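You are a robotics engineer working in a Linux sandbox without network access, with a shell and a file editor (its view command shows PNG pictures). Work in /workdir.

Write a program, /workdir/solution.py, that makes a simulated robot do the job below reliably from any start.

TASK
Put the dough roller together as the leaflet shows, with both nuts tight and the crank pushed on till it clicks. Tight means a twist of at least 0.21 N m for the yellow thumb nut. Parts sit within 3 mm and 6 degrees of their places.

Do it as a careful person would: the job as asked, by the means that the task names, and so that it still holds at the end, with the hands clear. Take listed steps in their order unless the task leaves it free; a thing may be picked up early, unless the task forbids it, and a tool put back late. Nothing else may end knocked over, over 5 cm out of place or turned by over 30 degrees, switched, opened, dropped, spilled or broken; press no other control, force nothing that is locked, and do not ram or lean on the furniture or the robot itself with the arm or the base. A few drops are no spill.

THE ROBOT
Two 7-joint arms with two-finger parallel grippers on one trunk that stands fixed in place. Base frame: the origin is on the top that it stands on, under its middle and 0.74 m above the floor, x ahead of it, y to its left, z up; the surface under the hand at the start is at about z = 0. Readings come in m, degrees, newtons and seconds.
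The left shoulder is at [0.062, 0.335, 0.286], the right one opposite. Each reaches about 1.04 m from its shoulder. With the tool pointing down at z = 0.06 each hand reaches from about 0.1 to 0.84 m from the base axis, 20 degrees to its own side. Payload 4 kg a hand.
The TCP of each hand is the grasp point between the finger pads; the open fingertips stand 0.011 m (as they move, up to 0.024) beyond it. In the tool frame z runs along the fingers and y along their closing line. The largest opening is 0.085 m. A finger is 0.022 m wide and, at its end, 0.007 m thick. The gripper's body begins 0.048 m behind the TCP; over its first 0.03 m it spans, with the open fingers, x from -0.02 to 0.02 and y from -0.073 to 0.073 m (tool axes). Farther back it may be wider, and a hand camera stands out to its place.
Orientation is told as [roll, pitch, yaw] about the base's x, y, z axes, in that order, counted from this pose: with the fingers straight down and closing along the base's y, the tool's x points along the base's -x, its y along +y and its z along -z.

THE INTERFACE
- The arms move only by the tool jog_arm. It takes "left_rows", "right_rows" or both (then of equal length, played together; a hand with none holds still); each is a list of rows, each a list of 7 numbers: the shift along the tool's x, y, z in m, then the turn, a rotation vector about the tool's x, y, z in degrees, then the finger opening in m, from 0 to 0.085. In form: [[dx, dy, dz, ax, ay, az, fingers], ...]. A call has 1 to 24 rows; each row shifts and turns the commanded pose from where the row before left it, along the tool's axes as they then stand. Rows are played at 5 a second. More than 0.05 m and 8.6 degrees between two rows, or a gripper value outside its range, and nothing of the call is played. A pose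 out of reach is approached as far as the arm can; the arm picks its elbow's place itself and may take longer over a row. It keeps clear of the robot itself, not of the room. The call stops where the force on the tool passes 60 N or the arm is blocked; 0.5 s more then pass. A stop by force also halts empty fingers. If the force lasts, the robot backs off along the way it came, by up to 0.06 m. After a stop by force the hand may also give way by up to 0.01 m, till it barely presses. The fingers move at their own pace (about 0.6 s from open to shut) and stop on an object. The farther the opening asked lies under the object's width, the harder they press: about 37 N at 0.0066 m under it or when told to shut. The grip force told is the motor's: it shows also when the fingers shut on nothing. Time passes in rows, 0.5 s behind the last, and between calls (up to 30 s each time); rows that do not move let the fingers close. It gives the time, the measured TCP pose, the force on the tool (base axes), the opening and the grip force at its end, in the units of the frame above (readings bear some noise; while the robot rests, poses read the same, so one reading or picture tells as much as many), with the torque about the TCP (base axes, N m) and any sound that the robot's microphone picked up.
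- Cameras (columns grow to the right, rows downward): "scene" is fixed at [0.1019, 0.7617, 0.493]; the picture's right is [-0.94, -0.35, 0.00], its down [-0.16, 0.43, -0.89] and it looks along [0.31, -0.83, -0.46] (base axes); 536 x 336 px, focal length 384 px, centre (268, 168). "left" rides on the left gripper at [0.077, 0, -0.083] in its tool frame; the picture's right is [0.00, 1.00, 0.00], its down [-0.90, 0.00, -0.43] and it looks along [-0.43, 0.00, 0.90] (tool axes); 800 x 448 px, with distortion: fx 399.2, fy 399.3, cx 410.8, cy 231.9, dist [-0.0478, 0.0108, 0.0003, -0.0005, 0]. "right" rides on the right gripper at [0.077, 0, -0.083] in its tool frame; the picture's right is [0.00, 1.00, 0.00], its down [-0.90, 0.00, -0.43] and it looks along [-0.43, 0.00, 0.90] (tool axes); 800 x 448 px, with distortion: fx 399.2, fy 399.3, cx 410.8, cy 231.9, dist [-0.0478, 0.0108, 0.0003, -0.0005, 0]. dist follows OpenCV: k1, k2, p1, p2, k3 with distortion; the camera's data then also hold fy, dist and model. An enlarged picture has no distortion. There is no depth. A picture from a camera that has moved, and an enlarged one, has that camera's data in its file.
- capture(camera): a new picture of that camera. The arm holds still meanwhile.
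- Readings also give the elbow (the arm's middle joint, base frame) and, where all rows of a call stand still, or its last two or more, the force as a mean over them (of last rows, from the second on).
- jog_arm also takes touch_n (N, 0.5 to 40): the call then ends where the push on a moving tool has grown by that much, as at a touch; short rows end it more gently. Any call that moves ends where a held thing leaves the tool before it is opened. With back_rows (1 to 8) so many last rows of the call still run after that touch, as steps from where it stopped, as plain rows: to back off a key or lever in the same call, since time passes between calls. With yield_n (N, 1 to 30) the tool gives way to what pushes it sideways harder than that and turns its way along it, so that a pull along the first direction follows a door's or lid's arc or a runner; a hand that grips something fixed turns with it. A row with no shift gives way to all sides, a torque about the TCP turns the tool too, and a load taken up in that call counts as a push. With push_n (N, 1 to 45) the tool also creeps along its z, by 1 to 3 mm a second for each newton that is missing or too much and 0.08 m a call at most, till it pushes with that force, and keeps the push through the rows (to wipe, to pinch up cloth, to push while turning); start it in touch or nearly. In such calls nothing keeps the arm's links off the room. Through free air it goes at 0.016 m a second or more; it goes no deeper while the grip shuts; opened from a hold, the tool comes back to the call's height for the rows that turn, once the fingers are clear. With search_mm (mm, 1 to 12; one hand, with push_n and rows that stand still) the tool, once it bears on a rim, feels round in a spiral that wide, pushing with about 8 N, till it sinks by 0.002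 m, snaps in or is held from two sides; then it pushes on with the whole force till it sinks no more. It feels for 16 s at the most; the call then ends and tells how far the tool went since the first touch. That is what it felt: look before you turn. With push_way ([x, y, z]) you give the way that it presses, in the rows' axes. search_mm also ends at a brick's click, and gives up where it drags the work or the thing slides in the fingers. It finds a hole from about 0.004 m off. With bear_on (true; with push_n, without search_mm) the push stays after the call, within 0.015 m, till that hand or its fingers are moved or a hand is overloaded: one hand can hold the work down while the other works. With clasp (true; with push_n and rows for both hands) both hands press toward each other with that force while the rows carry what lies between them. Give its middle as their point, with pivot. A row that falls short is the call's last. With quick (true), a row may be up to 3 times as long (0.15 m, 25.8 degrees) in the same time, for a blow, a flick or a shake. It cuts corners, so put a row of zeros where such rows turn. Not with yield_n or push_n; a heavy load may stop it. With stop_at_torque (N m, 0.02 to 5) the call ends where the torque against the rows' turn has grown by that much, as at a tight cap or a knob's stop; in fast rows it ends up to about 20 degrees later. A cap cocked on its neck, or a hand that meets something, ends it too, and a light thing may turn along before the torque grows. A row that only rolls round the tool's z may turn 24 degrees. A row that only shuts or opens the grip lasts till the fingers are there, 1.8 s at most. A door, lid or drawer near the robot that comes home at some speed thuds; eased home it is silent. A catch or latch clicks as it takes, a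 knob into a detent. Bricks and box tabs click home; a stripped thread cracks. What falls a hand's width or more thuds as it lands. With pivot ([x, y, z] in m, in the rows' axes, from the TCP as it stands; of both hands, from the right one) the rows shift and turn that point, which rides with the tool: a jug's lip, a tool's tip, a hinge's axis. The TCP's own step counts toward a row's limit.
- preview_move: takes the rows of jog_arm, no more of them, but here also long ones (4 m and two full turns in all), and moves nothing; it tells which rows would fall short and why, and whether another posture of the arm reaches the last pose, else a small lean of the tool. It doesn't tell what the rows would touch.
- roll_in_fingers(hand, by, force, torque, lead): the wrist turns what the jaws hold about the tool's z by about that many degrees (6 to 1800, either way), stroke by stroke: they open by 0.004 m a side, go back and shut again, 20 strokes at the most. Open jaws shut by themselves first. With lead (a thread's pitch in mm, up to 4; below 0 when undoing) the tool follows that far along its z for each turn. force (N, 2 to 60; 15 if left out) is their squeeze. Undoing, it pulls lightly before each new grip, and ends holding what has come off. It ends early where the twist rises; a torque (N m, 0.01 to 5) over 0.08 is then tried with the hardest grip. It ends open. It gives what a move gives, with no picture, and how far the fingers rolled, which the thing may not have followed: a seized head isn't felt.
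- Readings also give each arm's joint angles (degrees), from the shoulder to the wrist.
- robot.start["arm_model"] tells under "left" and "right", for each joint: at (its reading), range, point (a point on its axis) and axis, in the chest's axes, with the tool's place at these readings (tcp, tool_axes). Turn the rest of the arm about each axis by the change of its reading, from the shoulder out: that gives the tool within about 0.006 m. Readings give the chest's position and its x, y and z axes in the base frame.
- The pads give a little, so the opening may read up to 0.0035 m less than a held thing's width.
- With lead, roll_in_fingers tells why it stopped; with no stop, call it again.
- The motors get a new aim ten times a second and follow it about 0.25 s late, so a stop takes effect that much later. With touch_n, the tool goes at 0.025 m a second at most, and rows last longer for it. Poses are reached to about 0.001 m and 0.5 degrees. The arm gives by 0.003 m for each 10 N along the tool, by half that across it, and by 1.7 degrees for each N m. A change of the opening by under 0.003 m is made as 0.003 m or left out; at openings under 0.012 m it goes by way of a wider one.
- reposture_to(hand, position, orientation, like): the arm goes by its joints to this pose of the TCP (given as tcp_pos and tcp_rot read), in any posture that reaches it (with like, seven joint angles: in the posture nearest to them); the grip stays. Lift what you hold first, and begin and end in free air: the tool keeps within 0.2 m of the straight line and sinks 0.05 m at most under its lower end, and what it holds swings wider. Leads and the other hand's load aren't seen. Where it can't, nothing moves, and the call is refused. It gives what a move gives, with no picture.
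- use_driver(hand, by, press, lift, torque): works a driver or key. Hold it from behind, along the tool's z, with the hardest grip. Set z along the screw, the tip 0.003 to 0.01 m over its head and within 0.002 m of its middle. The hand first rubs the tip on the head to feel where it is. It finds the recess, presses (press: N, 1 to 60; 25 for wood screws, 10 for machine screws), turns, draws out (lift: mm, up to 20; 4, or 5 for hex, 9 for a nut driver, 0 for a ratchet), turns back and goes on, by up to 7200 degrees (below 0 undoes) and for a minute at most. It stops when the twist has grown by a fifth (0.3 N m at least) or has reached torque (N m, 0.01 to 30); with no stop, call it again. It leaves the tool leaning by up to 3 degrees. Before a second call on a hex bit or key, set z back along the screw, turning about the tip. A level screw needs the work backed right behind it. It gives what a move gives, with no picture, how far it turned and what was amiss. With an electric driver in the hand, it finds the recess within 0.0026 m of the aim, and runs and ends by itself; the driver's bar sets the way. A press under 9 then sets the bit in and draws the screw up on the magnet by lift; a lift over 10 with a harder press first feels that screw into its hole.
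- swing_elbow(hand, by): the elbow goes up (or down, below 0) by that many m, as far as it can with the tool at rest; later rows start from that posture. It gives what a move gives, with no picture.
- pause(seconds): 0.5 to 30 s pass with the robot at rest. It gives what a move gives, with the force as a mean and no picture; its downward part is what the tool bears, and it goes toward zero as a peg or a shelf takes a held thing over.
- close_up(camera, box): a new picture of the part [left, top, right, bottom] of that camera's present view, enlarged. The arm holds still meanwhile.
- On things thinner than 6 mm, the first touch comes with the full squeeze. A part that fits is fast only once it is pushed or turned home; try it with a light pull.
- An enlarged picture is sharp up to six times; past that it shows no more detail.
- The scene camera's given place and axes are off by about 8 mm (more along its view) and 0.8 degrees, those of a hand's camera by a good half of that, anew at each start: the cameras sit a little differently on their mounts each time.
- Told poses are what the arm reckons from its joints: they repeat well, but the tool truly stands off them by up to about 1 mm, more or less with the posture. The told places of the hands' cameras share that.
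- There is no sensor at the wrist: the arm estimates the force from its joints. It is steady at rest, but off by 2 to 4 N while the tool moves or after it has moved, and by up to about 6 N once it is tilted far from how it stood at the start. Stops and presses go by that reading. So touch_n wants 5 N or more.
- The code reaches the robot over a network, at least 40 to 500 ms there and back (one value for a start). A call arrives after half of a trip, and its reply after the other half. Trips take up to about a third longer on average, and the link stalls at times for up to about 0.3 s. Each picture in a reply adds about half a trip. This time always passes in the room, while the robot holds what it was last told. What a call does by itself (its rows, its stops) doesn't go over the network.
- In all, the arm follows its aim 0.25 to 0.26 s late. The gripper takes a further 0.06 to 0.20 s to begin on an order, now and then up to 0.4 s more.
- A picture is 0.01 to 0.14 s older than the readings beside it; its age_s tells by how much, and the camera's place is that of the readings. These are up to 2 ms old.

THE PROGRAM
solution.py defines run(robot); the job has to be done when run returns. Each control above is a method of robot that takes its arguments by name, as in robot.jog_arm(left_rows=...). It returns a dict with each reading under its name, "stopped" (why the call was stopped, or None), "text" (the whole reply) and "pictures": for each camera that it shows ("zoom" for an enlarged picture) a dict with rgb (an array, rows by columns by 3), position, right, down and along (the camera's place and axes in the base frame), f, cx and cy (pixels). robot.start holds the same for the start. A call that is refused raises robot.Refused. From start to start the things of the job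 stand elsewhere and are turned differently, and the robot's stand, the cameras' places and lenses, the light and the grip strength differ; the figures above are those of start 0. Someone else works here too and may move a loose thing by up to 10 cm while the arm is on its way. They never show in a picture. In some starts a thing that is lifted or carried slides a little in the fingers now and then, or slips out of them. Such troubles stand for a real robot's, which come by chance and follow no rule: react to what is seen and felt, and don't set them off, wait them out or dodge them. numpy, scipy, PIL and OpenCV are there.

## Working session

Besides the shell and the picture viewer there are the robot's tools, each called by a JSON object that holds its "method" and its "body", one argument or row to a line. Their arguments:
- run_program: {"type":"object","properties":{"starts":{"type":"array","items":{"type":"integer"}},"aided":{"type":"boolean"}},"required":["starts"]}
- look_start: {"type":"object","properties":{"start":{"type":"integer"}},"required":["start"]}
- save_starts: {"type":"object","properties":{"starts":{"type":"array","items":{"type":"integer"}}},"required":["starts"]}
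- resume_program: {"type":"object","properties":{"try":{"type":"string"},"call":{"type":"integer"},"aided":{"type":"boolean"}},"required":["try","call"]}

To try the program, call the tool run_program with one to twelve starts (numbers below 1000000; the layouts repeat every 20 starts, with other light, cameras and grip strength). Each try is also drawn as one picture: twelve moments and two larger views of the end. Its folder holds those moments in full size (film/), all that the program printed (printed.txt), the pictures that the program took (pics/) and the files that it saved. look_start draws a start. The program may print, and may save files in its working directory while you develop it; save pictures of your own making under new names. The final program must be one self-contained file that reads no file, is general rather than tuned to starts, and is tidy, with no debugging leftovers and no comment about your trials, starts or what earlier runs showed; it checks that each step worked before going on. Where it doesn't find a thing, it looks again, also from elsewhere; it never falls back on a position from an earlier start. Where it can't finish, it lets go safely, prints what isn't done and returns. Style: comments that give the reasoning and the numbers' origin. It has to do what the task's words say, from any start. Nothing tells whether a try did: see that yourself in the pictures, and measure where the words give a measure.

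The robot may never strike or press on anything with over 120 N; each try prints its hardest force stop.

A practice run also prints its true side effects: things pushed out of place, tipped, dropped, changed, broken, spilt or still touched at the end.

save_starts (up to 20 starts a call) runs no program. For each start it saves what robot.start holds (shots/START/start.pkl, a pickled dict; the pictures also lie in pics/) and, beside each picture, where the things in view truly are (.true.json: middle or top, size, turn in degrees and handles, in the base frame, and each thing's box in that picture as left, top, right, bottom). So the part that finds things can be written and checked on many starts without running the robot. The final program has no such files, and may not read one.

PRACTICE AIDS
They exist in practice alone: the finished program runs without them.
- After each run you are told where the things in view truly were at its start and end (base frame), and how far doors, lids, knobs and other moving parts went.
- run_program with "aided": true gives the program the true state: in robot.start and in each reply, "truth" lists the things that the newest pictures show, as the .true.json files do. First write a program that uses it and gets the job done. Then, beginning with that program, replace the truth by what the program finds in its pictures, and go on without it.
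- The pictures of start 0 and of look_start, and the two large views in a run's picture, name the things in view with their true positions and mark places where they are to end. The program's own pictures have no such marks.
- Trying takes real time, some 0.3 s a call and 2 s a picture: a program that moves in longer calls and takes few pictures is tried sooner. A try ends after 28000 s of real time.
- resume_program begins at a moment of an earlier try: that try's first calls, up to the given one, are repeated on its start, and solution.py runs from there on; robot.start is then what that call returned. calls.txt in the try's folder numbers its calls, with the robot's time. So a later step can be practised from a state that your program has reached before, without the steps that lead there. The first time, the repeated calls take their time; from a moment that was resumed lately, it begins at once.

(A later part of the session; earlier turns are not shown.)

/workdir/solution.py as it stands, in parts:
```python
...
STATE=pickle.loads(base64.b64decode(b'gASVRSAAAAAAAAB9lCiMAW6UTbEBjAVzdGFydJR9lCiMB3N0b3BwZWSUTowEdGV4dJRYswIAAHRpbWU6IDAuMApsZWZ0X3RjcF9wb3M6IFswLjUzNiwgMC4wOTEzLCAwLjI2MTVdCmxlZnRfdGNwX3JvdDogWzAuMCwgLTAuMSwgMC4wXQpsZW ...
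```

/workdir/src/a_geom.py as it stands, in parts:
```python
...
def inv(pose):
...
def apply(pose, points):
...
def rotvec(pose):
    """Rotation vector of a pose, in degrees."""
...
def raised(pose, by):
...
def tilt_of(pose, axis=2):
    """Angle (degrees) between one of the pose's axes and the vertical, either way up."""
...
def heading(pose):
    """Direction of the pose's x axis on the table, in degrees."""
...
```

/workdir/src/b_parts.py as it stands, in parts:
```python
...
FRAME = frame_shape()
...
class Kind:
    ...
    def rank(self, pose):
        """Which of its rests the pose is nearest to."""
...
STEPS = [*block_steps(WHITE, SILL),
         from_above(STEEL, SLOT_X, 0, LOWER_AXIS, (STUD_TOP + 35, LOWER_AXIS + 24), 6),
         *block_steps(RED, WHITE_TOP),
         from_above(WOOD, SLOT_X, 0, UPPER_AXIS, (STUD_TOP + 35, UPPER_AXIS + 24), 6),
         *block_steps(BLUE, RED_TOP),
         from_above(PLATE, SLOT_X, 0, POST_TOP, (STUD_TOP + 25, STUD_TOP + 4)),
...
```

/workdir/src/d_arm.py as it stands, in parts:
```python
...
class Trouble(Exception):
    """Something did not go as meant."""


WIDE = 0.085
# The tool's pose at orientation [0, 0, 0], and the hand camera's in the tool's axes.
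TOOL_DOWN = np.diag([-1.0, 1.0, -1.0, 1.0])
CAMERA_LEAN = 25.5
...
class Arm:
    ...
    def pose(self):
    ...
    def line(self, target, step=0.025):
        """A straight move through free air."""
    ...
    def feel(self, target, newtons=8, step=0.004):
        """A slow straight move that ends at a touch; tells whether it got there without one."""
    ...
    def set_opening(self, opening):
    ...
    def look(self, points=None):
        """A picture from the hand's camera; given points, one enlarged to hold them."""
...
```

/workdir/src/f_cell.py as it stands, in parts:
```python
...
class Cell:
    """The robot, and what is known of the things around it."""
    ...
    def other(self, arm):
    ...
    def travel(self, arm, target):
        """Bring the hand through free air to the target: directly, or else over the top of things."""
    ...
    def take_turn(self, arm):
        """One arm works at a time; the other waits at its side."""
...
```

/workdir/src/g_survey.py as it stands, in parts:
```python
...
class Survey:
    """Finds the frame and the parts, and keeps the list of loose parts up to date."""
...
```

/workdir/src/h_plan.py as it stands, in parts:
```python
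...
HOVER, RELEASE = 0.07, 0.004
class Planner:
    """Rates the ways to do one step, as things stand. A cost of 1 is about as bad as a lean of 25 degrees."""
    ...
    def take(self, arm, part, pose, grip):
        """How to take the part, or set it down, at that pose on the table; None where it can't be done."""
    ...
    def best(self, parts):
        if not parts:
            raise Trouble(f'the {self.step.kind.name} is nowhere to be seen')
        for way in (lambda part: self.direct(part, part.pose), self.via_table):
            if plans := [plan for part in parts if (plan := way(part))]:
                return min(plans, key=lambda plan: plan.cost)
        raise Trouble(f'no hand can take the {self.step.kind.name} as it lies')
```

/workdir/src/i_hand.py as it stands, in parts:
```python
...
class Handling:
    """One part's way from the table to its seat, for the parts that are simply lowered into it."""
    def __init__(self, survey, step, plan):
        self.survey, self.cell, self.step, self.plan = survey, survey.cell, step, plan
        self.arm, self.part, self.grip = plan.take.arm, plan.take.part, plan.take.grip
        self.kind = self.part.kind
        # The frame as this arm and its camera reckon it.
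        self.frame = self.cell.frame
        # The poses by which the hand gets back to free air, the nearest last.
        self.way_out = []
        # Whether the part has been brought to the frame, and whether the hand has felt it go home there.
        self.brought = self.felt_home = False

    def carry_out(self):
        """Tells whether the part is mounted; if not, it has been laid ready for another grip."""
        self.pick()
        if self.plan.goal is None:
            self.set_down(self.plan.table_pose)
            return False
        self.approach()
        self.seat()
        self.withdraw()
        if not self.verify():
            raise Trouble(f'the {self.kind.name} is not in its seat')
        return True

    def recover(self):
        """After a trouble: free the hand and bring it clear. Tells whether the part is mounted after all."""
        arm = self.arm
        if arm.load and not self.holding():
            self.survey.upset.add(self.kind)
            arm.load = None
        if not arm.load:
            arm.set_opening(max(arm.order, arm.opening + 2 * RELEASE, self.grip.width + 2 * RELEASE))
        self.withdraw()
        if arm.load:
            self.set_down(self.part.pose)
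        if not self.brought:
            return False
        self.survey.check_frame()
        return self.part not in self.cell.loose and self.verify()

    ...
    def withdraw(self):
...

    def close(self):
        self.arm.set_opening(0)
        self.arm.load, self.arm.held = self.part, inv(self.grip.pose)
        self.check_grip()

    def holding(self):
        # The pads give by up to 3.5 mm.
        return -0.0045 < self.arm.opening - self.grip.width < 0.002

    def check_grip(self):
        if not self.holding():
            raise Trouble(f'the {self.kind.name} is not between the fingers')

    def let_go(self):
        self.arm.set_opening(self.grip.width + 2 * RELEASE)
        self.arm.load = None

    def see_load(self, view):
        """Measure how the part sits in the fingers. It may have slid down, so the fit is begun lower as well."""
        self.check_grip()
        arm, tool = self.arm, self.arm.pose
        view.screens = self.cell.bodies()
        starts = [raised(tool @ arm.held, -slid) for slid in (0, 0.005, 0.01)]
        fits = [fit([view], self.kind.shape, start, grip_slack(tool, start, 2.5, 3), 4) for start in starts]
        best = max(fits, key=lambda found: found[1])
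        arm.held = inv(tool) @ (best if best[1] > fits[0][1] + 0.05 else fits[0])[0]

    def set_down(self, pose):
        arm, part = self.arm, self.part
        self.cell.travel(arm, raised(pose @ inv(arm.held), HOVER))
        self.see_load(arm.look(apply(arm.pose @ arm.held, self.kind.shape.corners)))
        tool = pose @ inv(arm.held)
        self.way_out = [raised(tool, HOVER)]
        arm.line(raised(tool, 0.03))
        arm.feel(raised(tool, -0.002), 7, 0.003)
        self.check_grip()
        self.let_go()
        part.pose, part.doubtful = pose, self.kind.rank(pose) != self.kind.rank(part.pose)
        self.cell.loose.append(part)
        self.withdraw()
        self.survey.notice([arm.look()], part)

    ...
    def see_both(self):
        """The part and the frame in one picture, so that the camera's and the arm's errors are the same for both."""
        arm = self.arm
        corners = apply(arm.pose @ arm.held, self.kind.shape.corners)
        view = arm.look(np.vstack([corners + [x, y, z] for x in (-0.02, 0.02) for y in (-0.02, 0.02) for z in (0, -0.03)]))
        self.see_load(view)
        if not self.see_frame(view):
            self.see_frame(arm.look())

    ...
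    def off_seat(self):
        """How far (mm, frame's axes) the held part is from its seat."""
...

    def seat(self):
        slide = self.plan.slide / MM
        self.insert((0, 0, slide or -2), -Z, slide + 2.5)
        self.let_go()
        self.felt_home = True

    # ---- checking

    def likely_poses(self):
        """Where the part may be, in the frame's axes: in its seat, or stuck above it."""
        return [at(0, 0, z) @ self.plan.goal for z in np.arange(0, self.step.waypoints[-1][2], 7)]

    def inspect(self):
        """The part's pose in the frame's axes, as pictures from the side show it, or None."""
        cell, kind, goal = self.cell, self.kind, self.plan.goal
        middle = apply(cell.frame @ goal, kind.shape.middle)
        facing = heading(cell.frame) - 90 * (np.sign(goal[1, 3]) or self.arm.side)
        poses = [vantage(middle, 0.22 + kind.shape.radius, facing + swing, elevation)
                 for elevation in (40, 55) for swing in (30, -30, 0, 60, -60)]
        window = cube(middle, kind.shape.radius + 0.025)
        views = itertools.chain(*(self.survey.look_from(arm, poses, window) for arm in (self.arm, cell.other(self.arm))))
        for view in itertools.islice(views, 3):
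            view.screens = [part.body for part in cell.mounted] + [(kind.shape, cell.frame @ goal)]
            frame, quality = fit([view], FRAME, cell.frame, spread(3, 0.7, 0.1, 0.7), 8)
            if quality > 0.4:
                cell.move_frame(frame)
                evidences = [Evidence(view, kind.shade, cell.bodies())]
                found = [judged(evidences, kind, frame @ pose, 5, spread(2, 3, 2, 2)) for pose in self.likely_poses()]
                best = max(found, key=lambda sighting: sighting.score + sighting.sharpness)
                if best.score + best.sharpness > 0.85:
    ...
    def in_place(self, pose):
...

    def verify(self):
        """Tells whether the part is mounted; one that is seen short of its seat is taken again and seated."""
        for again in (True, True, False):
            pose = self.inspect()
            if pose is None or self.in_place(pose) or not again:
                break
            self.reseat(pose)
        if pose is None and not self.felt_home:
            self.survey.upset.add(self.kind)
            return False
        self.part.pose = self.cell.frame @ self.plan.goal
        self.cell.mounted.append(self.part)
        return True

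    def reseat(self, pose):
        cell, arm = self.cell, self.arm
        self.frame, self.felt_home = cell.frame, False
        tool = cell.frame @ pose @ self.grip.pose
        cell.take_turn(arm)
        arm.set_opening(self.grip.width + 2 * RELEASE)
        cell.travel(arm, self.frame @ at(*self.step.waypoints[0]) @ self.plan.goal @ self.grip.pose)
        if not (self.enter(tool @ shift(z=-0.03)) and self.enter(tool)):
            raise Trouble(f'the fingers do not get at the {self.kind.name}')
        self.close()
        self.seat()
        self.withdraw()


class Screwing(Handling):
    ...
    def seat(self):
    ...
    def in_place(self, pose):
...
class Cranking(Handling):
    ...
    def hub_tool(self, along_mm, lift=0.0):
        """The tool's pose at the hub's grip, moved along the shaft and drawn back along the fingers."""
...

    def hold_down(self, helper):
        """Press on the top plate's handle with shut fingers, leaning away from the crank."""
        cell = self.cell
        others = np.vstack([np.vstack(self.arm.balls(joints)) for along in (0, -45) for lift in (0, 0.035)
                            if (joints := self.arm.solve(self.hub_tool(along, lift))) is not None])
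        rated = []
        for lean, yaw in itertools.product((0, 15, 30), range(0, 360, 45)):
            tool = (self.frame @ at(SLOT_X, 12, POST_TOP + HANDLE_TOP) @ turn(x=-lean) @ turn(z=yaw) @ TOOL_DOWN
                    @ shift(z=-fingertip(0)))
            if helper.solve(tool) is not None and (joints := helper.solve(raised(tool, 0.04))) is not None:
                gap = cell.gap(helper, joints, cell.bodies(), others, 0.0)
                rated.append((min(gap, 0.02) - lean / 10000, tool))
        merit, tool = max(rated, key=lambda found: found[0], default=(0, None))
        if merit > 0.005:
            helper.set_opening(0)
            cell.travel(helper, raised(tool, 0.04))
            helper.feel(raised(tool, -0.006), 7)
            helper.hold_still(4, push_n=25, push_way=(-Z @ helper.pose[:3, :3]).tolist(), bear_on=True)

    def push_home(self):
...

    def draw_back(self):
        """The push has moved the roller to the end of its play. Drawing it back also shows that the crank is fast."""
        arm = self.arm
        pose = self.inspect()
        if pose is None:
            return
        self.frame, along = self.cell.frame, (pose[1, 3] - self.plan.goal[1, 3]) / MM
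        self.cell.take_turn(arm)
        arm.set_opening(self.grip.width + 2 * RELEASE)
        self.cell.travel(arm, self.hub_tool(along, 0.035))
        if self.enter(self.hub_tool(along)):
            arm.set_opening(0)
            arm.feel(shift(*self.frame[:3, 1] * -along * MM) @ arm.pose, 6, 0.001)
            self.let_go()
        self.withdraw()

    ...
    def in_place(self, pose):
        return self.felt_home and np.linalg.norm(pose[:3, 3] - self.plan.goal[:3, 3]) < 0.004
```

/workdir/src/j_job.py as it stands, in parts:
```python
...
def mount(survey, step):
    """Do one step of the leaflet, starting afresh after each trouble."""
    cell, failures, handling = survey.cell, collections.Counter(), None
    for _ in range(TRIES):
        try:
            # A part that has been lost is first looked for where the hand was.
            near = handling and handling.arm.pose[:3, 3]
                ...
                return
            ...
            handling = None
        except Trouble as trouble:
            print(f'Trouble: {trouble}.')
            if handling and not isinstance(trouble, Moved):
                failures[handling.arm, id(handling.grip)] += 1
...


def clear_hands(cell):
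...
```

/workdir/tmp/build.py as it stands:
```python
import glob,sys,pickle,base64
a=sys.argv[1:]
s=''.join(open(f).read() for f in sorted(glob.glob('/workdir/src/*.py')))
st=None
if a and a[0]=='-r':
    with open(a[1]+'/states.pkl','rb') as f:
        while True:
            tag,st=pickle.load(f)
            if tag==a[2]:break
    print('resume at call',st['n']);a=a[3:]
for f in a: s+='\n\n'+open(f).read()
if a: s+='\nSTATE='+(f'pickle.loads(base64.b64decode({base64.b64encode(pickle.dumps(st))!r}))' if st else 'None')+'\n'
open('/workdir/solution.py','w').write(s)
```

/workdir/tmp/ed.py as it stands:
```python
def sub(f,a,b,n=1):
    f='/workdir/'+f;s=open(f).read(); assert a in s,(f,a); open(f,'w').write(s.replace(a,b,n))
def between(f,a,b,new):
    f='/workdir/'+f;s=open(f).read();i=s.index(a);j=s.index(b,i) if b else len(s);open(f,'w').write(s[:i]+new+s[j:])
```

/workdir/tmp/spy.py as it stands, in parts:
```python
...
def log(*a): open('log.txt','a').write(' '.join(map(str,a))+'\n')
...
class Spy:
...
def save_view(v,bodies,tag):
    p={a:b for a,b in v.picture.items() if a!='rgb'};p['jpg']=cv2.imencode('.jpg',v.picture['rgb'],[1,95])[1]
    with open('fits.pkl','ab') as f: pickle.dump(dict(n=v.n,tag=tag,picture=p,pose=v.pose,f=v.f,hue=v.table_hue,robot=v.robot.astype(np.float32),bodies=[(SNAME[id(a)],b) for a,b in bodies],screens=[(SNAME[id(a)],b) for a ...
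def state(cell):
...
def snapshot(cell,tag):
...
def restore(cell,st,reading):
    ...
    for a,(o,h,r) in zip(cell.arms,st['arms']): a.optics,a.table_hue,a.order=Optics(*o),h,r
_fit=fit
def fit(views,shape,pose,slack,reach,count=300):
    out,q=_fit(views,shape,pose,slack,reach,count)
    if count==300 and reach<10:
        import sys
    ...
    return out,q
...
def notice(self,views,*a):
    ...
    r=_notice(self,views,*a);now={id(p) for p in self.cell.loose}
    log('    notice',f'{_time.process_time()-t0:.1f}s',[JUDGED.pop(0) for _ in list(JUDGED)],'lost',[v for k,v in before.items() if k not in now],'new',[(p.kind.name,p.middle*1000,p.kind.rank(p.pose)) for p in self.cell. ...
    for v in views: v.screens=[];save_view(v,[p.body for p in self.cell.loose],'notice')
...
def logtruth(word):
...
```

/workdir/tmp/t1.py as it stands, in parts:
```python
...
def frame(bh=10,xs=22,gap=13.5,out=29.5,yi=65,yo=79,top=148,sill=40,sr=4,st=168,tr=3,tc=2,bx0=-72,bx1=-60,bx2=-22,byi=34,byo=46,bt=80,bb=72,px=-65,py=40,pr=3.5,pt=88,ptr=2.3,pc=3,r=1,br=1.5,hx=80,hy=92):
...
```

```bash
cd /workdir && python3 - <<'E'
import sys;sys.path.insert(0,'tmp')
from ed import *
f='src/i_hand.py'
sub(f,'''        self.brought = self.felt_home = False
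''','''        self.brought = self.felt_home = False
        self.reseatings = 0
''')
sub(f,'''        if arm.load and not self.holding():
            self.survey.upset.add(self.kind)
            arm.load = None
        if not arm.load:
            arm.set_opening(max(arm.order, arm.opening + 2 * RELEASE, self.grip.width + 2 * RELEASE))
        self.withdraw()
''','''        if arm.load and arm.opening < 0.0015:
            self.survey.upset.add(self.kind)
            arm.load = None
        if not arm.load and arm.order < arm.opening - 0.002:
            arm.set_opening(arm.opening + 2 * RELEASE)
        self.withdraw()
''')
between(f,'    def close(self):','    def let_go','''    def close(self):
        self.arm.set_opening(0)
        self.check_grip()
        self.arm.load, self.arm.held = self.part, inv(self.grip.pose)

    def holding(self):
        # The pads give by up to 3.5 mm.
        return -0.0045 < self.arm.opening - self.grip.width < 0.002

    def check_grip(self):
        if not self.holding():
            raise Trouble(f'the {self.kind.name} is not between the fingers as meant')

''')
sub(f,'''        self.check_grip()
        arm, tool = self.arm, self.arm.pose
''','''        arm, tool = self.arm, self.arm.pose
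''')
sub(f,'''        self.withdraw()
        self.see_load(arm.look(apply(arm.pose @ arm.held, self.kind.shape.corners)))

    def close''','''        self.withdraw()
        self.see_load(arm.look(apply(arm.pose @ arm.held, self.kind.shape.corners)))
        self.check_grip()

    def close''')
sub(f,'''        arm.feel(raised(tool, -0.002), 7, 0.003)
        self.check_grip()
        self.let_go()
        part.pose, part.doubtful = pose, self.kind.rank(pose) != self.kind.rank(part.pose)
''','''        arm.feel(raised(tool, -0.002), 7, 0.003)
        part.pose, part.doubtful = pose, self.kind.rank(pose) != self.kind.rank(part.pose) or not self.holding()
        self.let_go()
''')
sub(f,'''        self.see_load(view)
        if not self.see_frame''','''        self.check_grip()
        self.see_load(view)
        if not self.see_frame''')
between(f,'    def verify(self):','    def reseat','''    def verify(self):
        """Tells whether the part is mounted; one that is seen short of its seat is taken again and seated."""
        while (pose := self.inspect()) is not None and not self.in_place(pose):
            self.reseatings += 1
            if self.reseatings > 3:
                raise Hopeless(f'the {self.kind.name} does not go home')
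            self.reseat(pose)
        if pose is None and not self.felt_home:
            self.survey.upset.add(self.kind)
            return False
        self.part.pose = self.cell.frame @ self.plan.goal
        self.cell.mounted.append(self.part)
        return True

''')
between(f,'''    def seat(self):
        cell, arm = self.cell, self.arm
        cell.sounds''','    def hold_down','''    def seat(self):
        self.cell.sounds.clear()
        self.insert((0, 1, 0), Y, 5)
        self.let_go()
        self.way_out = [self.hub_tool(0, 0.035)]
        self.withdraw()
        self.fasten()
        if (pose := self.inspect()) is not None:
            self.draw_back(pose)

    def reseat(self, pose):
        if self.felt_home:
            self.draw_back(pose)
        else:
            self.frame = self.cell.frame
            self.cell.take_turn(self.arm)
            self.cell.travel(self.arm, self.hub_tool(-45, 0.035))
            self.fasten()

    def fasten(self):
        helper = self.cell.other(self.arm)
        try:
            self.hold_down(helper)
            self.push_home()
        finally:
            helper.line(raised(helper.pose, 0.04), 0.012)
        self.felt_home = True

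''')
sub(f,'''    def draw_back(self):''','''    def draw_back(self, pose):''')
sub(f,'''        pose = self.inspect()
        if pose is None:
            return
        self.frame, along''','''        self.frame, along''')
sub(f,"self.plan.goal[:3, 3]) < 0.004","self.plan.goal[:3, 3]) < 0.003")
sub('src/d_arm.py','''    """Something did not go as meant."""
''','''    """Something did not go as meant."""


class Hopeless(Trouble):
    """A trouble that another try will not mend."""
''')
sub('src/h_plan.py',"raise Trouble(f'the {self.step.kind.name} is nowhere","raise Hopeless(f'the {self.step.kind.name} is nowhere")
sub('src/h_plan.py',"raise Trouble(f'no hand can take","raise Hopeless(f'no hand can take")
sub('src/j_job.py','''        except Trouble as trouble:
            print(f'Trouble: {trouble}.')
            if handling''','''        except Hopeless:
            raise
        except Trouble as trouble:
            print(f'Trouble: {trouble}.')
            if handling''')
open('/workdir/tmp/tail_f.py','w').write('''
_print=print
def print(*a): log('PRINT',*a);_print(*a)
_mount=mount
def mount(survey,step):
    i=[s is step for s in STEPS].index(True);log('STEP',i,step.kind.name);_mount(survey,step);snapshot(survey.cell,f's{i+1}')
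_begin=Survey.begin
def begin(self): _begin(self);snapshot(self.cell,'s0')
Survey.begin=begin
_best=Planner.best
def best(self,parts):
    t0=_time.process_time();plan=_best(self,parts)
    log('PLAN',self.step.kind.name,plan.take.arm.name,round(plan.cost,1),plan.take.part.middle*1000,'rank',self.step.kind.rank(plan.take.part.pose),'tilt',round(tilt_of(plan.take.part.pose@plan.take.grip.pose)),'slide',plan.slide,'table' if plan.goal is None else '',f'{_time.process_time()-t0:.1f}s');return plan
Planner.best=best
_judged=judged;INS=[]
def judged(ev,kind,pose,reach,*a):
    r=_judged(ev,kind,pose,reach,*a)
    if a:INS.append((r,ev[0].view))
    return r
_inspect=Handling.inspect
def inspect(self):
    INS.clear();p=_inspect(self)
    for v in {id(v):v for _,v in INS}.values():
        b=max((r for r,w in INS if w is v),key=lambda r:r.score+r.sharpness);save_view(v,[(self.kind.shape,b.pose)],'inspect');log('    VIEW',v.n,round(b.score,2),round(b.sharpness,2))
    log('INSPECT',self.kind.name,None if p is None else ((p-self.plan.goal)[:3,3]*1000,rotvec(p@inv(self.plan.goal))),'frame',self.cell.frame[:2,3]*1000,round(heading(self.cell.frame),1));logtruth(self.kind.name[:4]);logtruth('frame');return p
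Handling.inspect=inspect
_insert=Handling.insert
def insert(self,*a):
    try:_insert(self,*a)
    finally:log('OFF',self.off_seat())
Handling.insert=insert
_examine=Survey.examine
def examine(self,part):
    _examine(self,part);p=self.cell.loose[-1];log('EXAMINE',part.kind.name,part.middle*1000,'->',p.kind.name,p.middle*1000,p.kind.rank(p.pose),round(heading(p.pose)));logtruth(part.kind.name[:4])
Survey.examine=examine
_run=run
def run(robot):
    try:
        if STATE is None: return _run(Spy(robot))
        cell=Cell(Spy(robot,STATE['n'],STATE['start']));restore(cell,STATE,robot.start);survey=Survey(cell)
        try:
            for step in STEPS[len(cell.mounted):]: mount(survey,step)
        except Trouble as t: print('Stopped',t)
        clear_hands(cell)
    except Exception: log(traceback.format_exc());print('CRASH')
''')
sub('tmp/spy.py',"if count==300 and reach<10:","if count==300 and reach<10 and (shape is FRAME or FITS.append(0) or len(FITS)%3==1):")
sub('tmp/spy.py',"_fit=fit\n","_fit=fit;FITS=[]\n")
sub('tmp/spy.py',"SNAME[id(a)],b) for a,b in bodies]","SNAME.get(id(a),'frame'),b) for a,b in bodies]")
E
python3 tmp/build.py -r runs/014_start12 s12 tmp/spy.py tmp/tail_f.py; python3 tmp/t10.py 2>&1 | cut -c1-220
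```

```text
resume at call 529
0 wh:l2 wh:l2 st:l1/d0 re:r1 re:r1 wo:l1 bl:r2 bl:r2 to:r2 th:r1 th:r1 fe:r1 cr:r3 6
1 wh:r2 wh:r4 st:r1/d0 re:r1 re:r2 wo:r1 bl:r2 bl:l3 to:r1 th:r1 th:[[ 0.14 -0.49]r1.6/t30>[ 0.36 -0.56]]r1 fe:l1 cr:r4 6
2 wh:r3 wh:r4 st:l1/d0 re:r1 re:r1 wo:l1 bl:l2 bl:r2 to:l1 th:r1 th:[[ 0.08 -0.21]l0.9/t15>[0.4 0.5]]l1 fe:r1 cr:r3 7
3 wh:r2 wh:[[ 0.09 -0.05]l1.9/t15>[0.36 0.58]]l2 st:l4/d4 re:r1 re:l1 wo:l1 bl:l1 bl:r4 to:r3 th:l1 th:[[ 0.29 -0.04]r0.7/t15>[ 0.4  -0.24]]r1 fe:r1 cr:r3 8
4 wh:r5 wh:r9 st:l2/d0 re:l1 re:r1 wo:l1 bl:r2 bl:r2 to:l1 th:l1 th:[[ 0.3  -0.32]r0.7/t15>[ 0.34 -0.1 ]]r1 fe:r1 cr:r3 7
5 wh:l3 wh:r4 st:r1/d0 re:l1 re:l1 wo:l1 bl:r2 bl:r6 to:l1 th:[[ 0.25 -0.33]l1.0/t15>[0.4  0.48]]l1 th:[[ 0.24 -0.41]l1.1/t15>[0.4  0.48]]l1 fe:r1 cr:r3 9
6 wh:r4 wh:[[0.12 0.  ]l0.7/t15>[ 0.16 -0.02]]l2 st:l2/d0 re:l1 re:l5 wo:l1 bl:l1 bl:l4 to:l1 th:l1 th:l1 fe:r1 cr:r3 7
7 wh:r2 wh:l4 st:r2/d2 re:l1 re:r1 wo:r2 bl:l2 bl:l6 to:l1 th:[[-0.01 -0.21]l0.9/t15>[0.42 0.24]]l1 th:[[ 0.14 -0.23]l0.9/t15>[0.42 0.24]]l1 fe:l1 cr:r2 11
8 wh:l2 wh:r2 st:r1/d0 re:r1 re:r3 wo:l1 bl:l2 bl:l2 to:l1 th:r1 th:l3 fe:l1 cr:r3 5
9 wh:r3 wh:l2 st:l5/d4 re:l3 re:l5 wo:l1 bl:l2 bl:l1 to:l1 th:r1 th:l1 fe:r1 cr:r3 5
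10 wh:l2 wh:r5 st:l1/d0 re:l1 re:l5 wo:l1 bl:l2 bl:r4 to:l1 th:r1 th: fe:l1 cr:r4 3
11 wh:r2 wh:r4 st:r1/d0 re:r1 re:l4 wo:l1 bl:[[0.09 0.05]r0.7/t15>[ 0.36 -0.56]]r1 bl:[[ 0.04 -0.2 ]l1.1/t15>[0.2 0.1]]r1 to:l2 th:r1 th:[[ 0.1  -0.54]r1.3/t15>[ 0.36 -0.48]]r1 fe:r1 cr:NONE[ 0.46 -0.45] 10
12 wh:r2 wh:r2 st:l1/d0 re:l1 re:r3 wo:l1 bl:l2 bl:l2 to:r3 th:l1 th:[[ 0.31 -0.32]r0.6/t15>[ 0.38 -0.52]]r1 fe:r1 cr:r3 6
13 wh:l2 wh:r5 st:l1/d0 re:l1 re:r1 wo:l1 bl:l3 bl:r5 to:l1 th:l1 th:r1 fe:r1 cr:r3 5
14 wh:r2 wh:r4 st:r1/d0 re:l1 re:l2 wo:r1 bl:l2 bl:r2 to:l2 th:r2 th:l3 fe:r1 cr:r3 5
15 wh:l3 wh:l4 st:l2/d0 re:l1 re:l4 wo:l1 bl:r2 bl:r3 to:l1 th:l1 th:[[0.11 0.01]l0.8/t15>[0.34 0.58]]l1 fe:l1 cr:r2 5
16 wh:l2 wh:l2 st:l1/d0 re:r1 re:r1 wo:l1 bl:l2 bl:r2 to:l1 th:l1 th:l3 fe:r3 cr:r4 5
17 wh:r2 wh:r6 st:r3/d2 re:r1 re:l5 wo:l1 bl:r2 bl:r5 to:l1 th:l1 th:[[ 0.24 -0.3 ]l1.0/t15>[0.38 0.54]]l1 fe:l1 cr:r3 6
18 wh:l2 wh:r2 st:r2/d2 re:l1 re:l1 wo:l1 bl:r6 bl:[[0.12 0.24]r0.9/t15>[ 0.38 -0.42]]r1 to:l1 th:r1 th:r1 fe:r1 cr:r3 5
19 wh:l2 wh:r3 st:l1/d0 re:r1 re:r3 wo:l1 bl:l1 bl:r2 to:l1 th:r1 th:l2 fe:r1 cr:r3 5
```

{"method": "resume_program", "body": {
  "try": "014_start12",
  "call": 529,
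  "aided": true
}}

```text
start 12: the program ran to its end; ended at 1240 s after 6 calls; force stops 0; side effects: none; picture: runs/016_start12/film.png
truly, at the start (base frame, m): white bearing block middle [0.245, 0.151, 0.013], turned -29.0 degrees; white bearing block middle [0.448, -0.459, 0.013], turned -14.0 degrees; red bearing block middle [0.23, 0.377, 0.021], turned 26.0 degrees; red bearing block middle [0.238, -0.229, 0.021], turned -109.0 degrees; blue bearing block middle [0.187, -0.091, 0.015], turned -125.0 degrees; blue bearing block middle [0.294, -0.228, 0.015], turned 16.0 degrees; steel roller middle [0.379, 0.229, 0.034], turned 11.0 degrees; wooden roller middle [0.455, 0.259, 0.034], turned 11.0 degrees; top plate middle [0.249, -0.441, 0.015], turned -159.0 degrees; feed table middle [0.461, -0.225, 0.013], turned -138.0 degrees; crank middle [0.533, -0.369, 0.012], turned -1.0 degrees; yellow thumb nut middle [0.103, -0.146, 0.009], turned -149.0 degrees; yellow thumb nut middle [0.313, -0.319, 0.009], turned 164.0 degrees; leaflet middle [0.647, -0.053, 0.133], turned -91.0 degrees; roller rest middle [0.416, 0.251, 0.018], turned -79.0 degrees; dough roller frame middle [0.315, -0.04, 0.084], turned -90.0 degrees
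truly, at the end (base frame, m): white bearing block middle [0.335, 0.035, 0.063], turned 90.0 degrees; red bearing block middle [0.335, 0.035, 0.098], turned -90.0 degrees; blue bearing block middle [0.334, 0.035, 0.134], turned -90.0 degrees; steel roller middle [0.334, -0.055, 0.076], turned 1.0 degrees; wooden roller middle [0.335, -0.039, 0.119], turned 180.0 degrees; top plate middle [0.336, -0.041, 0.165], turned 90.0 degrees; feed table middle [0.272, -0.04, 0.103], turned -90.0 degrees; crank middle [0.533, -0.369, 0.012], turned -1.0 degrees; yellow thumb nut middle [0.314, 0.035, 0.166], turned -168.0 degrees; yellow thumb nut middle [0.356, -0.115, 0.166], turned 174.0 degrees; leaflet middle [0.647, -0.053, 0.133], turned -91.0 degrees; dough roller frame middle [0.315, -0.04, 0.084], turned -90.0 degrees
CRASH
```

```bash
cd /workdir && tmp/cl 230 < runs/016_start12/log.txt | grep -v -e ' capture ' -e ' close_up ' -e 'TEXT \[\]' | sed -E 's/M \[[^]]*\]//; s/.push_way.: \[[^]]*\]//'
```

```text
STEP 12 crank
PLAN crank right 3.1 [533.62 -369.8 12.07] rank 0 tilt 15 slide 0.0 0.1s
 #530 t1231 jog r 2 [240.7 18.6 217.6] [0.3 0.8 -179.9] F [0.9 3.4 0.2]  w 44.1 0.1 
 #531 t1232 jog r 2 [240. 18.6 260.4] [0.3 0.8 -179.9] F [-0.1 1.2 -0.5]  w 44.1 0.0 
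 #532 t1236 rep r [508.7 -342.8 260. ] [0.1 -15.1 90.2] F [0.9 1.8 -0.2]  w 44.1 0.2 
 #533 t1238 jog r 7 [508.8 -342.9 100. ] [0.1 -15.1 90.2] F [0.5 2.8 -2.7]  w 44.1 0.1 
Traceback (most recent call last):
 File "solution.py", line 2122, in run
 for step in STEPS[len(cell.mounted):]: mount(survey,step)
 ~~~~~^^^^^^^^^^^^^
 File "solution.py", line 2086, in mount
 i=[s is step for s in STEPS].index(True);log('STEP',i,step.kind.name);_mount(survey,step);snapshot(survey.cell,f's{i+1}')
 ~~~~~~^^^^^^^^^^^^^
 File "solution.py", line 1976, in mount
 if handling.carry_out():
 ~~~~~~~~~~~~~~~~~~^^
 File "solution.py", line 1605, in carry_out
 self.pick()
 ~~~~~~~~~^^
 File "solution.py", line 1649, in pick
 self.survey.notice([arm.look()], part)
 ~~~~~~~~~~~~~~~~~~^^^^^^^^^^^^^^^^^^^^
 File "solution.py", line 2072, in notice
 log(' notice',f'{_time.process_time()-t0:.1f}s',[JUDGED.pop(0) for _ in list(JUDGED)],'lost',[v for k,v in before.items() if k not in now],'new',[(p.kind.name,p.middle*1000,p.kind.rank(p.pose)) for p in self.cell.loose if id(p) n
 ^
TypeError: 'NoneType' object is not iterable

PRINT CRASH
```

```bash
cd /workdir && python3 - <<'E'
import sys;sys.path.insert(0,'tmp')
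from ed import *
sub('tmp/spy.py',"for p in r if id(p) in before","for p in self.cell.loose if id(p) in before")
E
python3 tmp/build.py -r runs/014_start12 s12 tmp/spy.py tmp/tail_f.py
cat > tmp/lg <<'E'
#!/bin/bash
# lg rundir [width]: compact log
/workdir/tmp/cl 400 < $1/log.txt | grep -v -e ' capture ' -e ' close_up ' -e 'TEXT \[\]' | sed -E "s/ M \[[^]]*\]//; s/.push_way.: \[[^]]*\]//; s/lost \[\] //; s/new \[\] //; s/shifted \[\]//; s/array//g" | cut -c1-${2:-200}
E
chmod +x tmp/lg
```

```text
resume at call 529
```

{"method": "resume_program", "body": {
  "try": "014_start12",
  "call": 529,
  "aided": true
}}

```text
start 12: the program ran to its end; ended at 2005 s after 396 calls; force stops 0; side effects: none; picture: runs/017_start12/film.png
truly, at the start (base frame, m): white bearing block middle [0.245, 0.151, 0.013], turned -29.0 degrees; white bearing block middle [0.448, -0.459, 0.013], turned -14.0 degrees; red bearing block middle [0.23, 0.377, 0.021], turned 26.0 degrees; red bearing block middle [0.238, -0.229, 0.021], turned -109.0 degrees; blue bearing block middle [0.187, -0.091, 0.015], turned -125.0 degrees; blue bearing block middle [0.294, -0.228, 0.015], turned 16.0 degrees; steel roller middle [0.379, 0.229, 0.034], turned 11.0 degrees; wooden roller middle [0.455, 0.259, 0.034], turned 11.0 degrees; top plate middle [0.249, -0.441, 0.015], turned -159.0 degrees; feed table middle [0.461, -0.225, 0.013], turned -138.0 degrees; crank middle [0.533, -0.369, 0.012], turned -1.0 degrees; yellow thumb nut middle [0.103, -0.146, 0.009], turned -149.0 degrees; yellow thumb nut middle [0.313, -0.319, 0.009], turned 164.0 degrees; leaflet middle [0.647, -0.053, 0.133], turned -91.0 degrees; roller rest middle [0.416, 0.251, 0.018],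 turned -79.0 degrees; dough roller frame middle [0.315, -0.04, 0.084], turned -90.0 degrees
truly, at the end (base frame, m): white bearing block middle [0.335, -0.096, 0.063], turned -90.0 degrees; white bearing block middle [0.333, 0.055, 0.063], turned 91.0 degrees; red bearing block middle [0.335, -0.096, 0.098], turned 90.0 degrees; red bearing block middle [0.333, 0.055, 0.098], turned -89.0 degrees; blue bearing block middle [0.332, 0.053, 0.134], turned -89.0 degrees; blue bearing block middle [0.335, -0.096, 0.134], turned 91.0 degrees; steel roller middle [0.334, -0.034, 0.076], turned 0.0 degrees; wooden roller middle [0.334, -0.021, 0.119], turned -179.0 degrees; top plate middle [0.335, -0.022, 0.165], turned 91.0 degrees; feed table middle [0.272, -0.023, 0.103], turned -89.0 degrees; crank middle [0.425, -0.24, 0.012], turned -135.0 degrees; yellow thumb nut middle [0.311, 0.054, 0.166], turned -167.0 degrees; yellow thumb nut middle [0.357, -0.095, 0.166], turned 175.0 degrees
Trouble: the left hand stopped short: None.
Trouble: the left hand stopped short: None.
Trouble: the left hand stopped short: None.
Trouble: the crank is no longer between the fingers.
Trouble: the crank is no longer between the fingers.
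Trouble: the crank is no longer between the fingers.
Trouble: the crank is no longer between the fingers.
Trouble: the crank is no longer between the fingers.
Trouble: the crank is no longer between the fingers.
Trouble: the crank is no longer between the fingers.
Trouble: the crank is no longer between the fingers.
Stopped the crank could not be mounted
```

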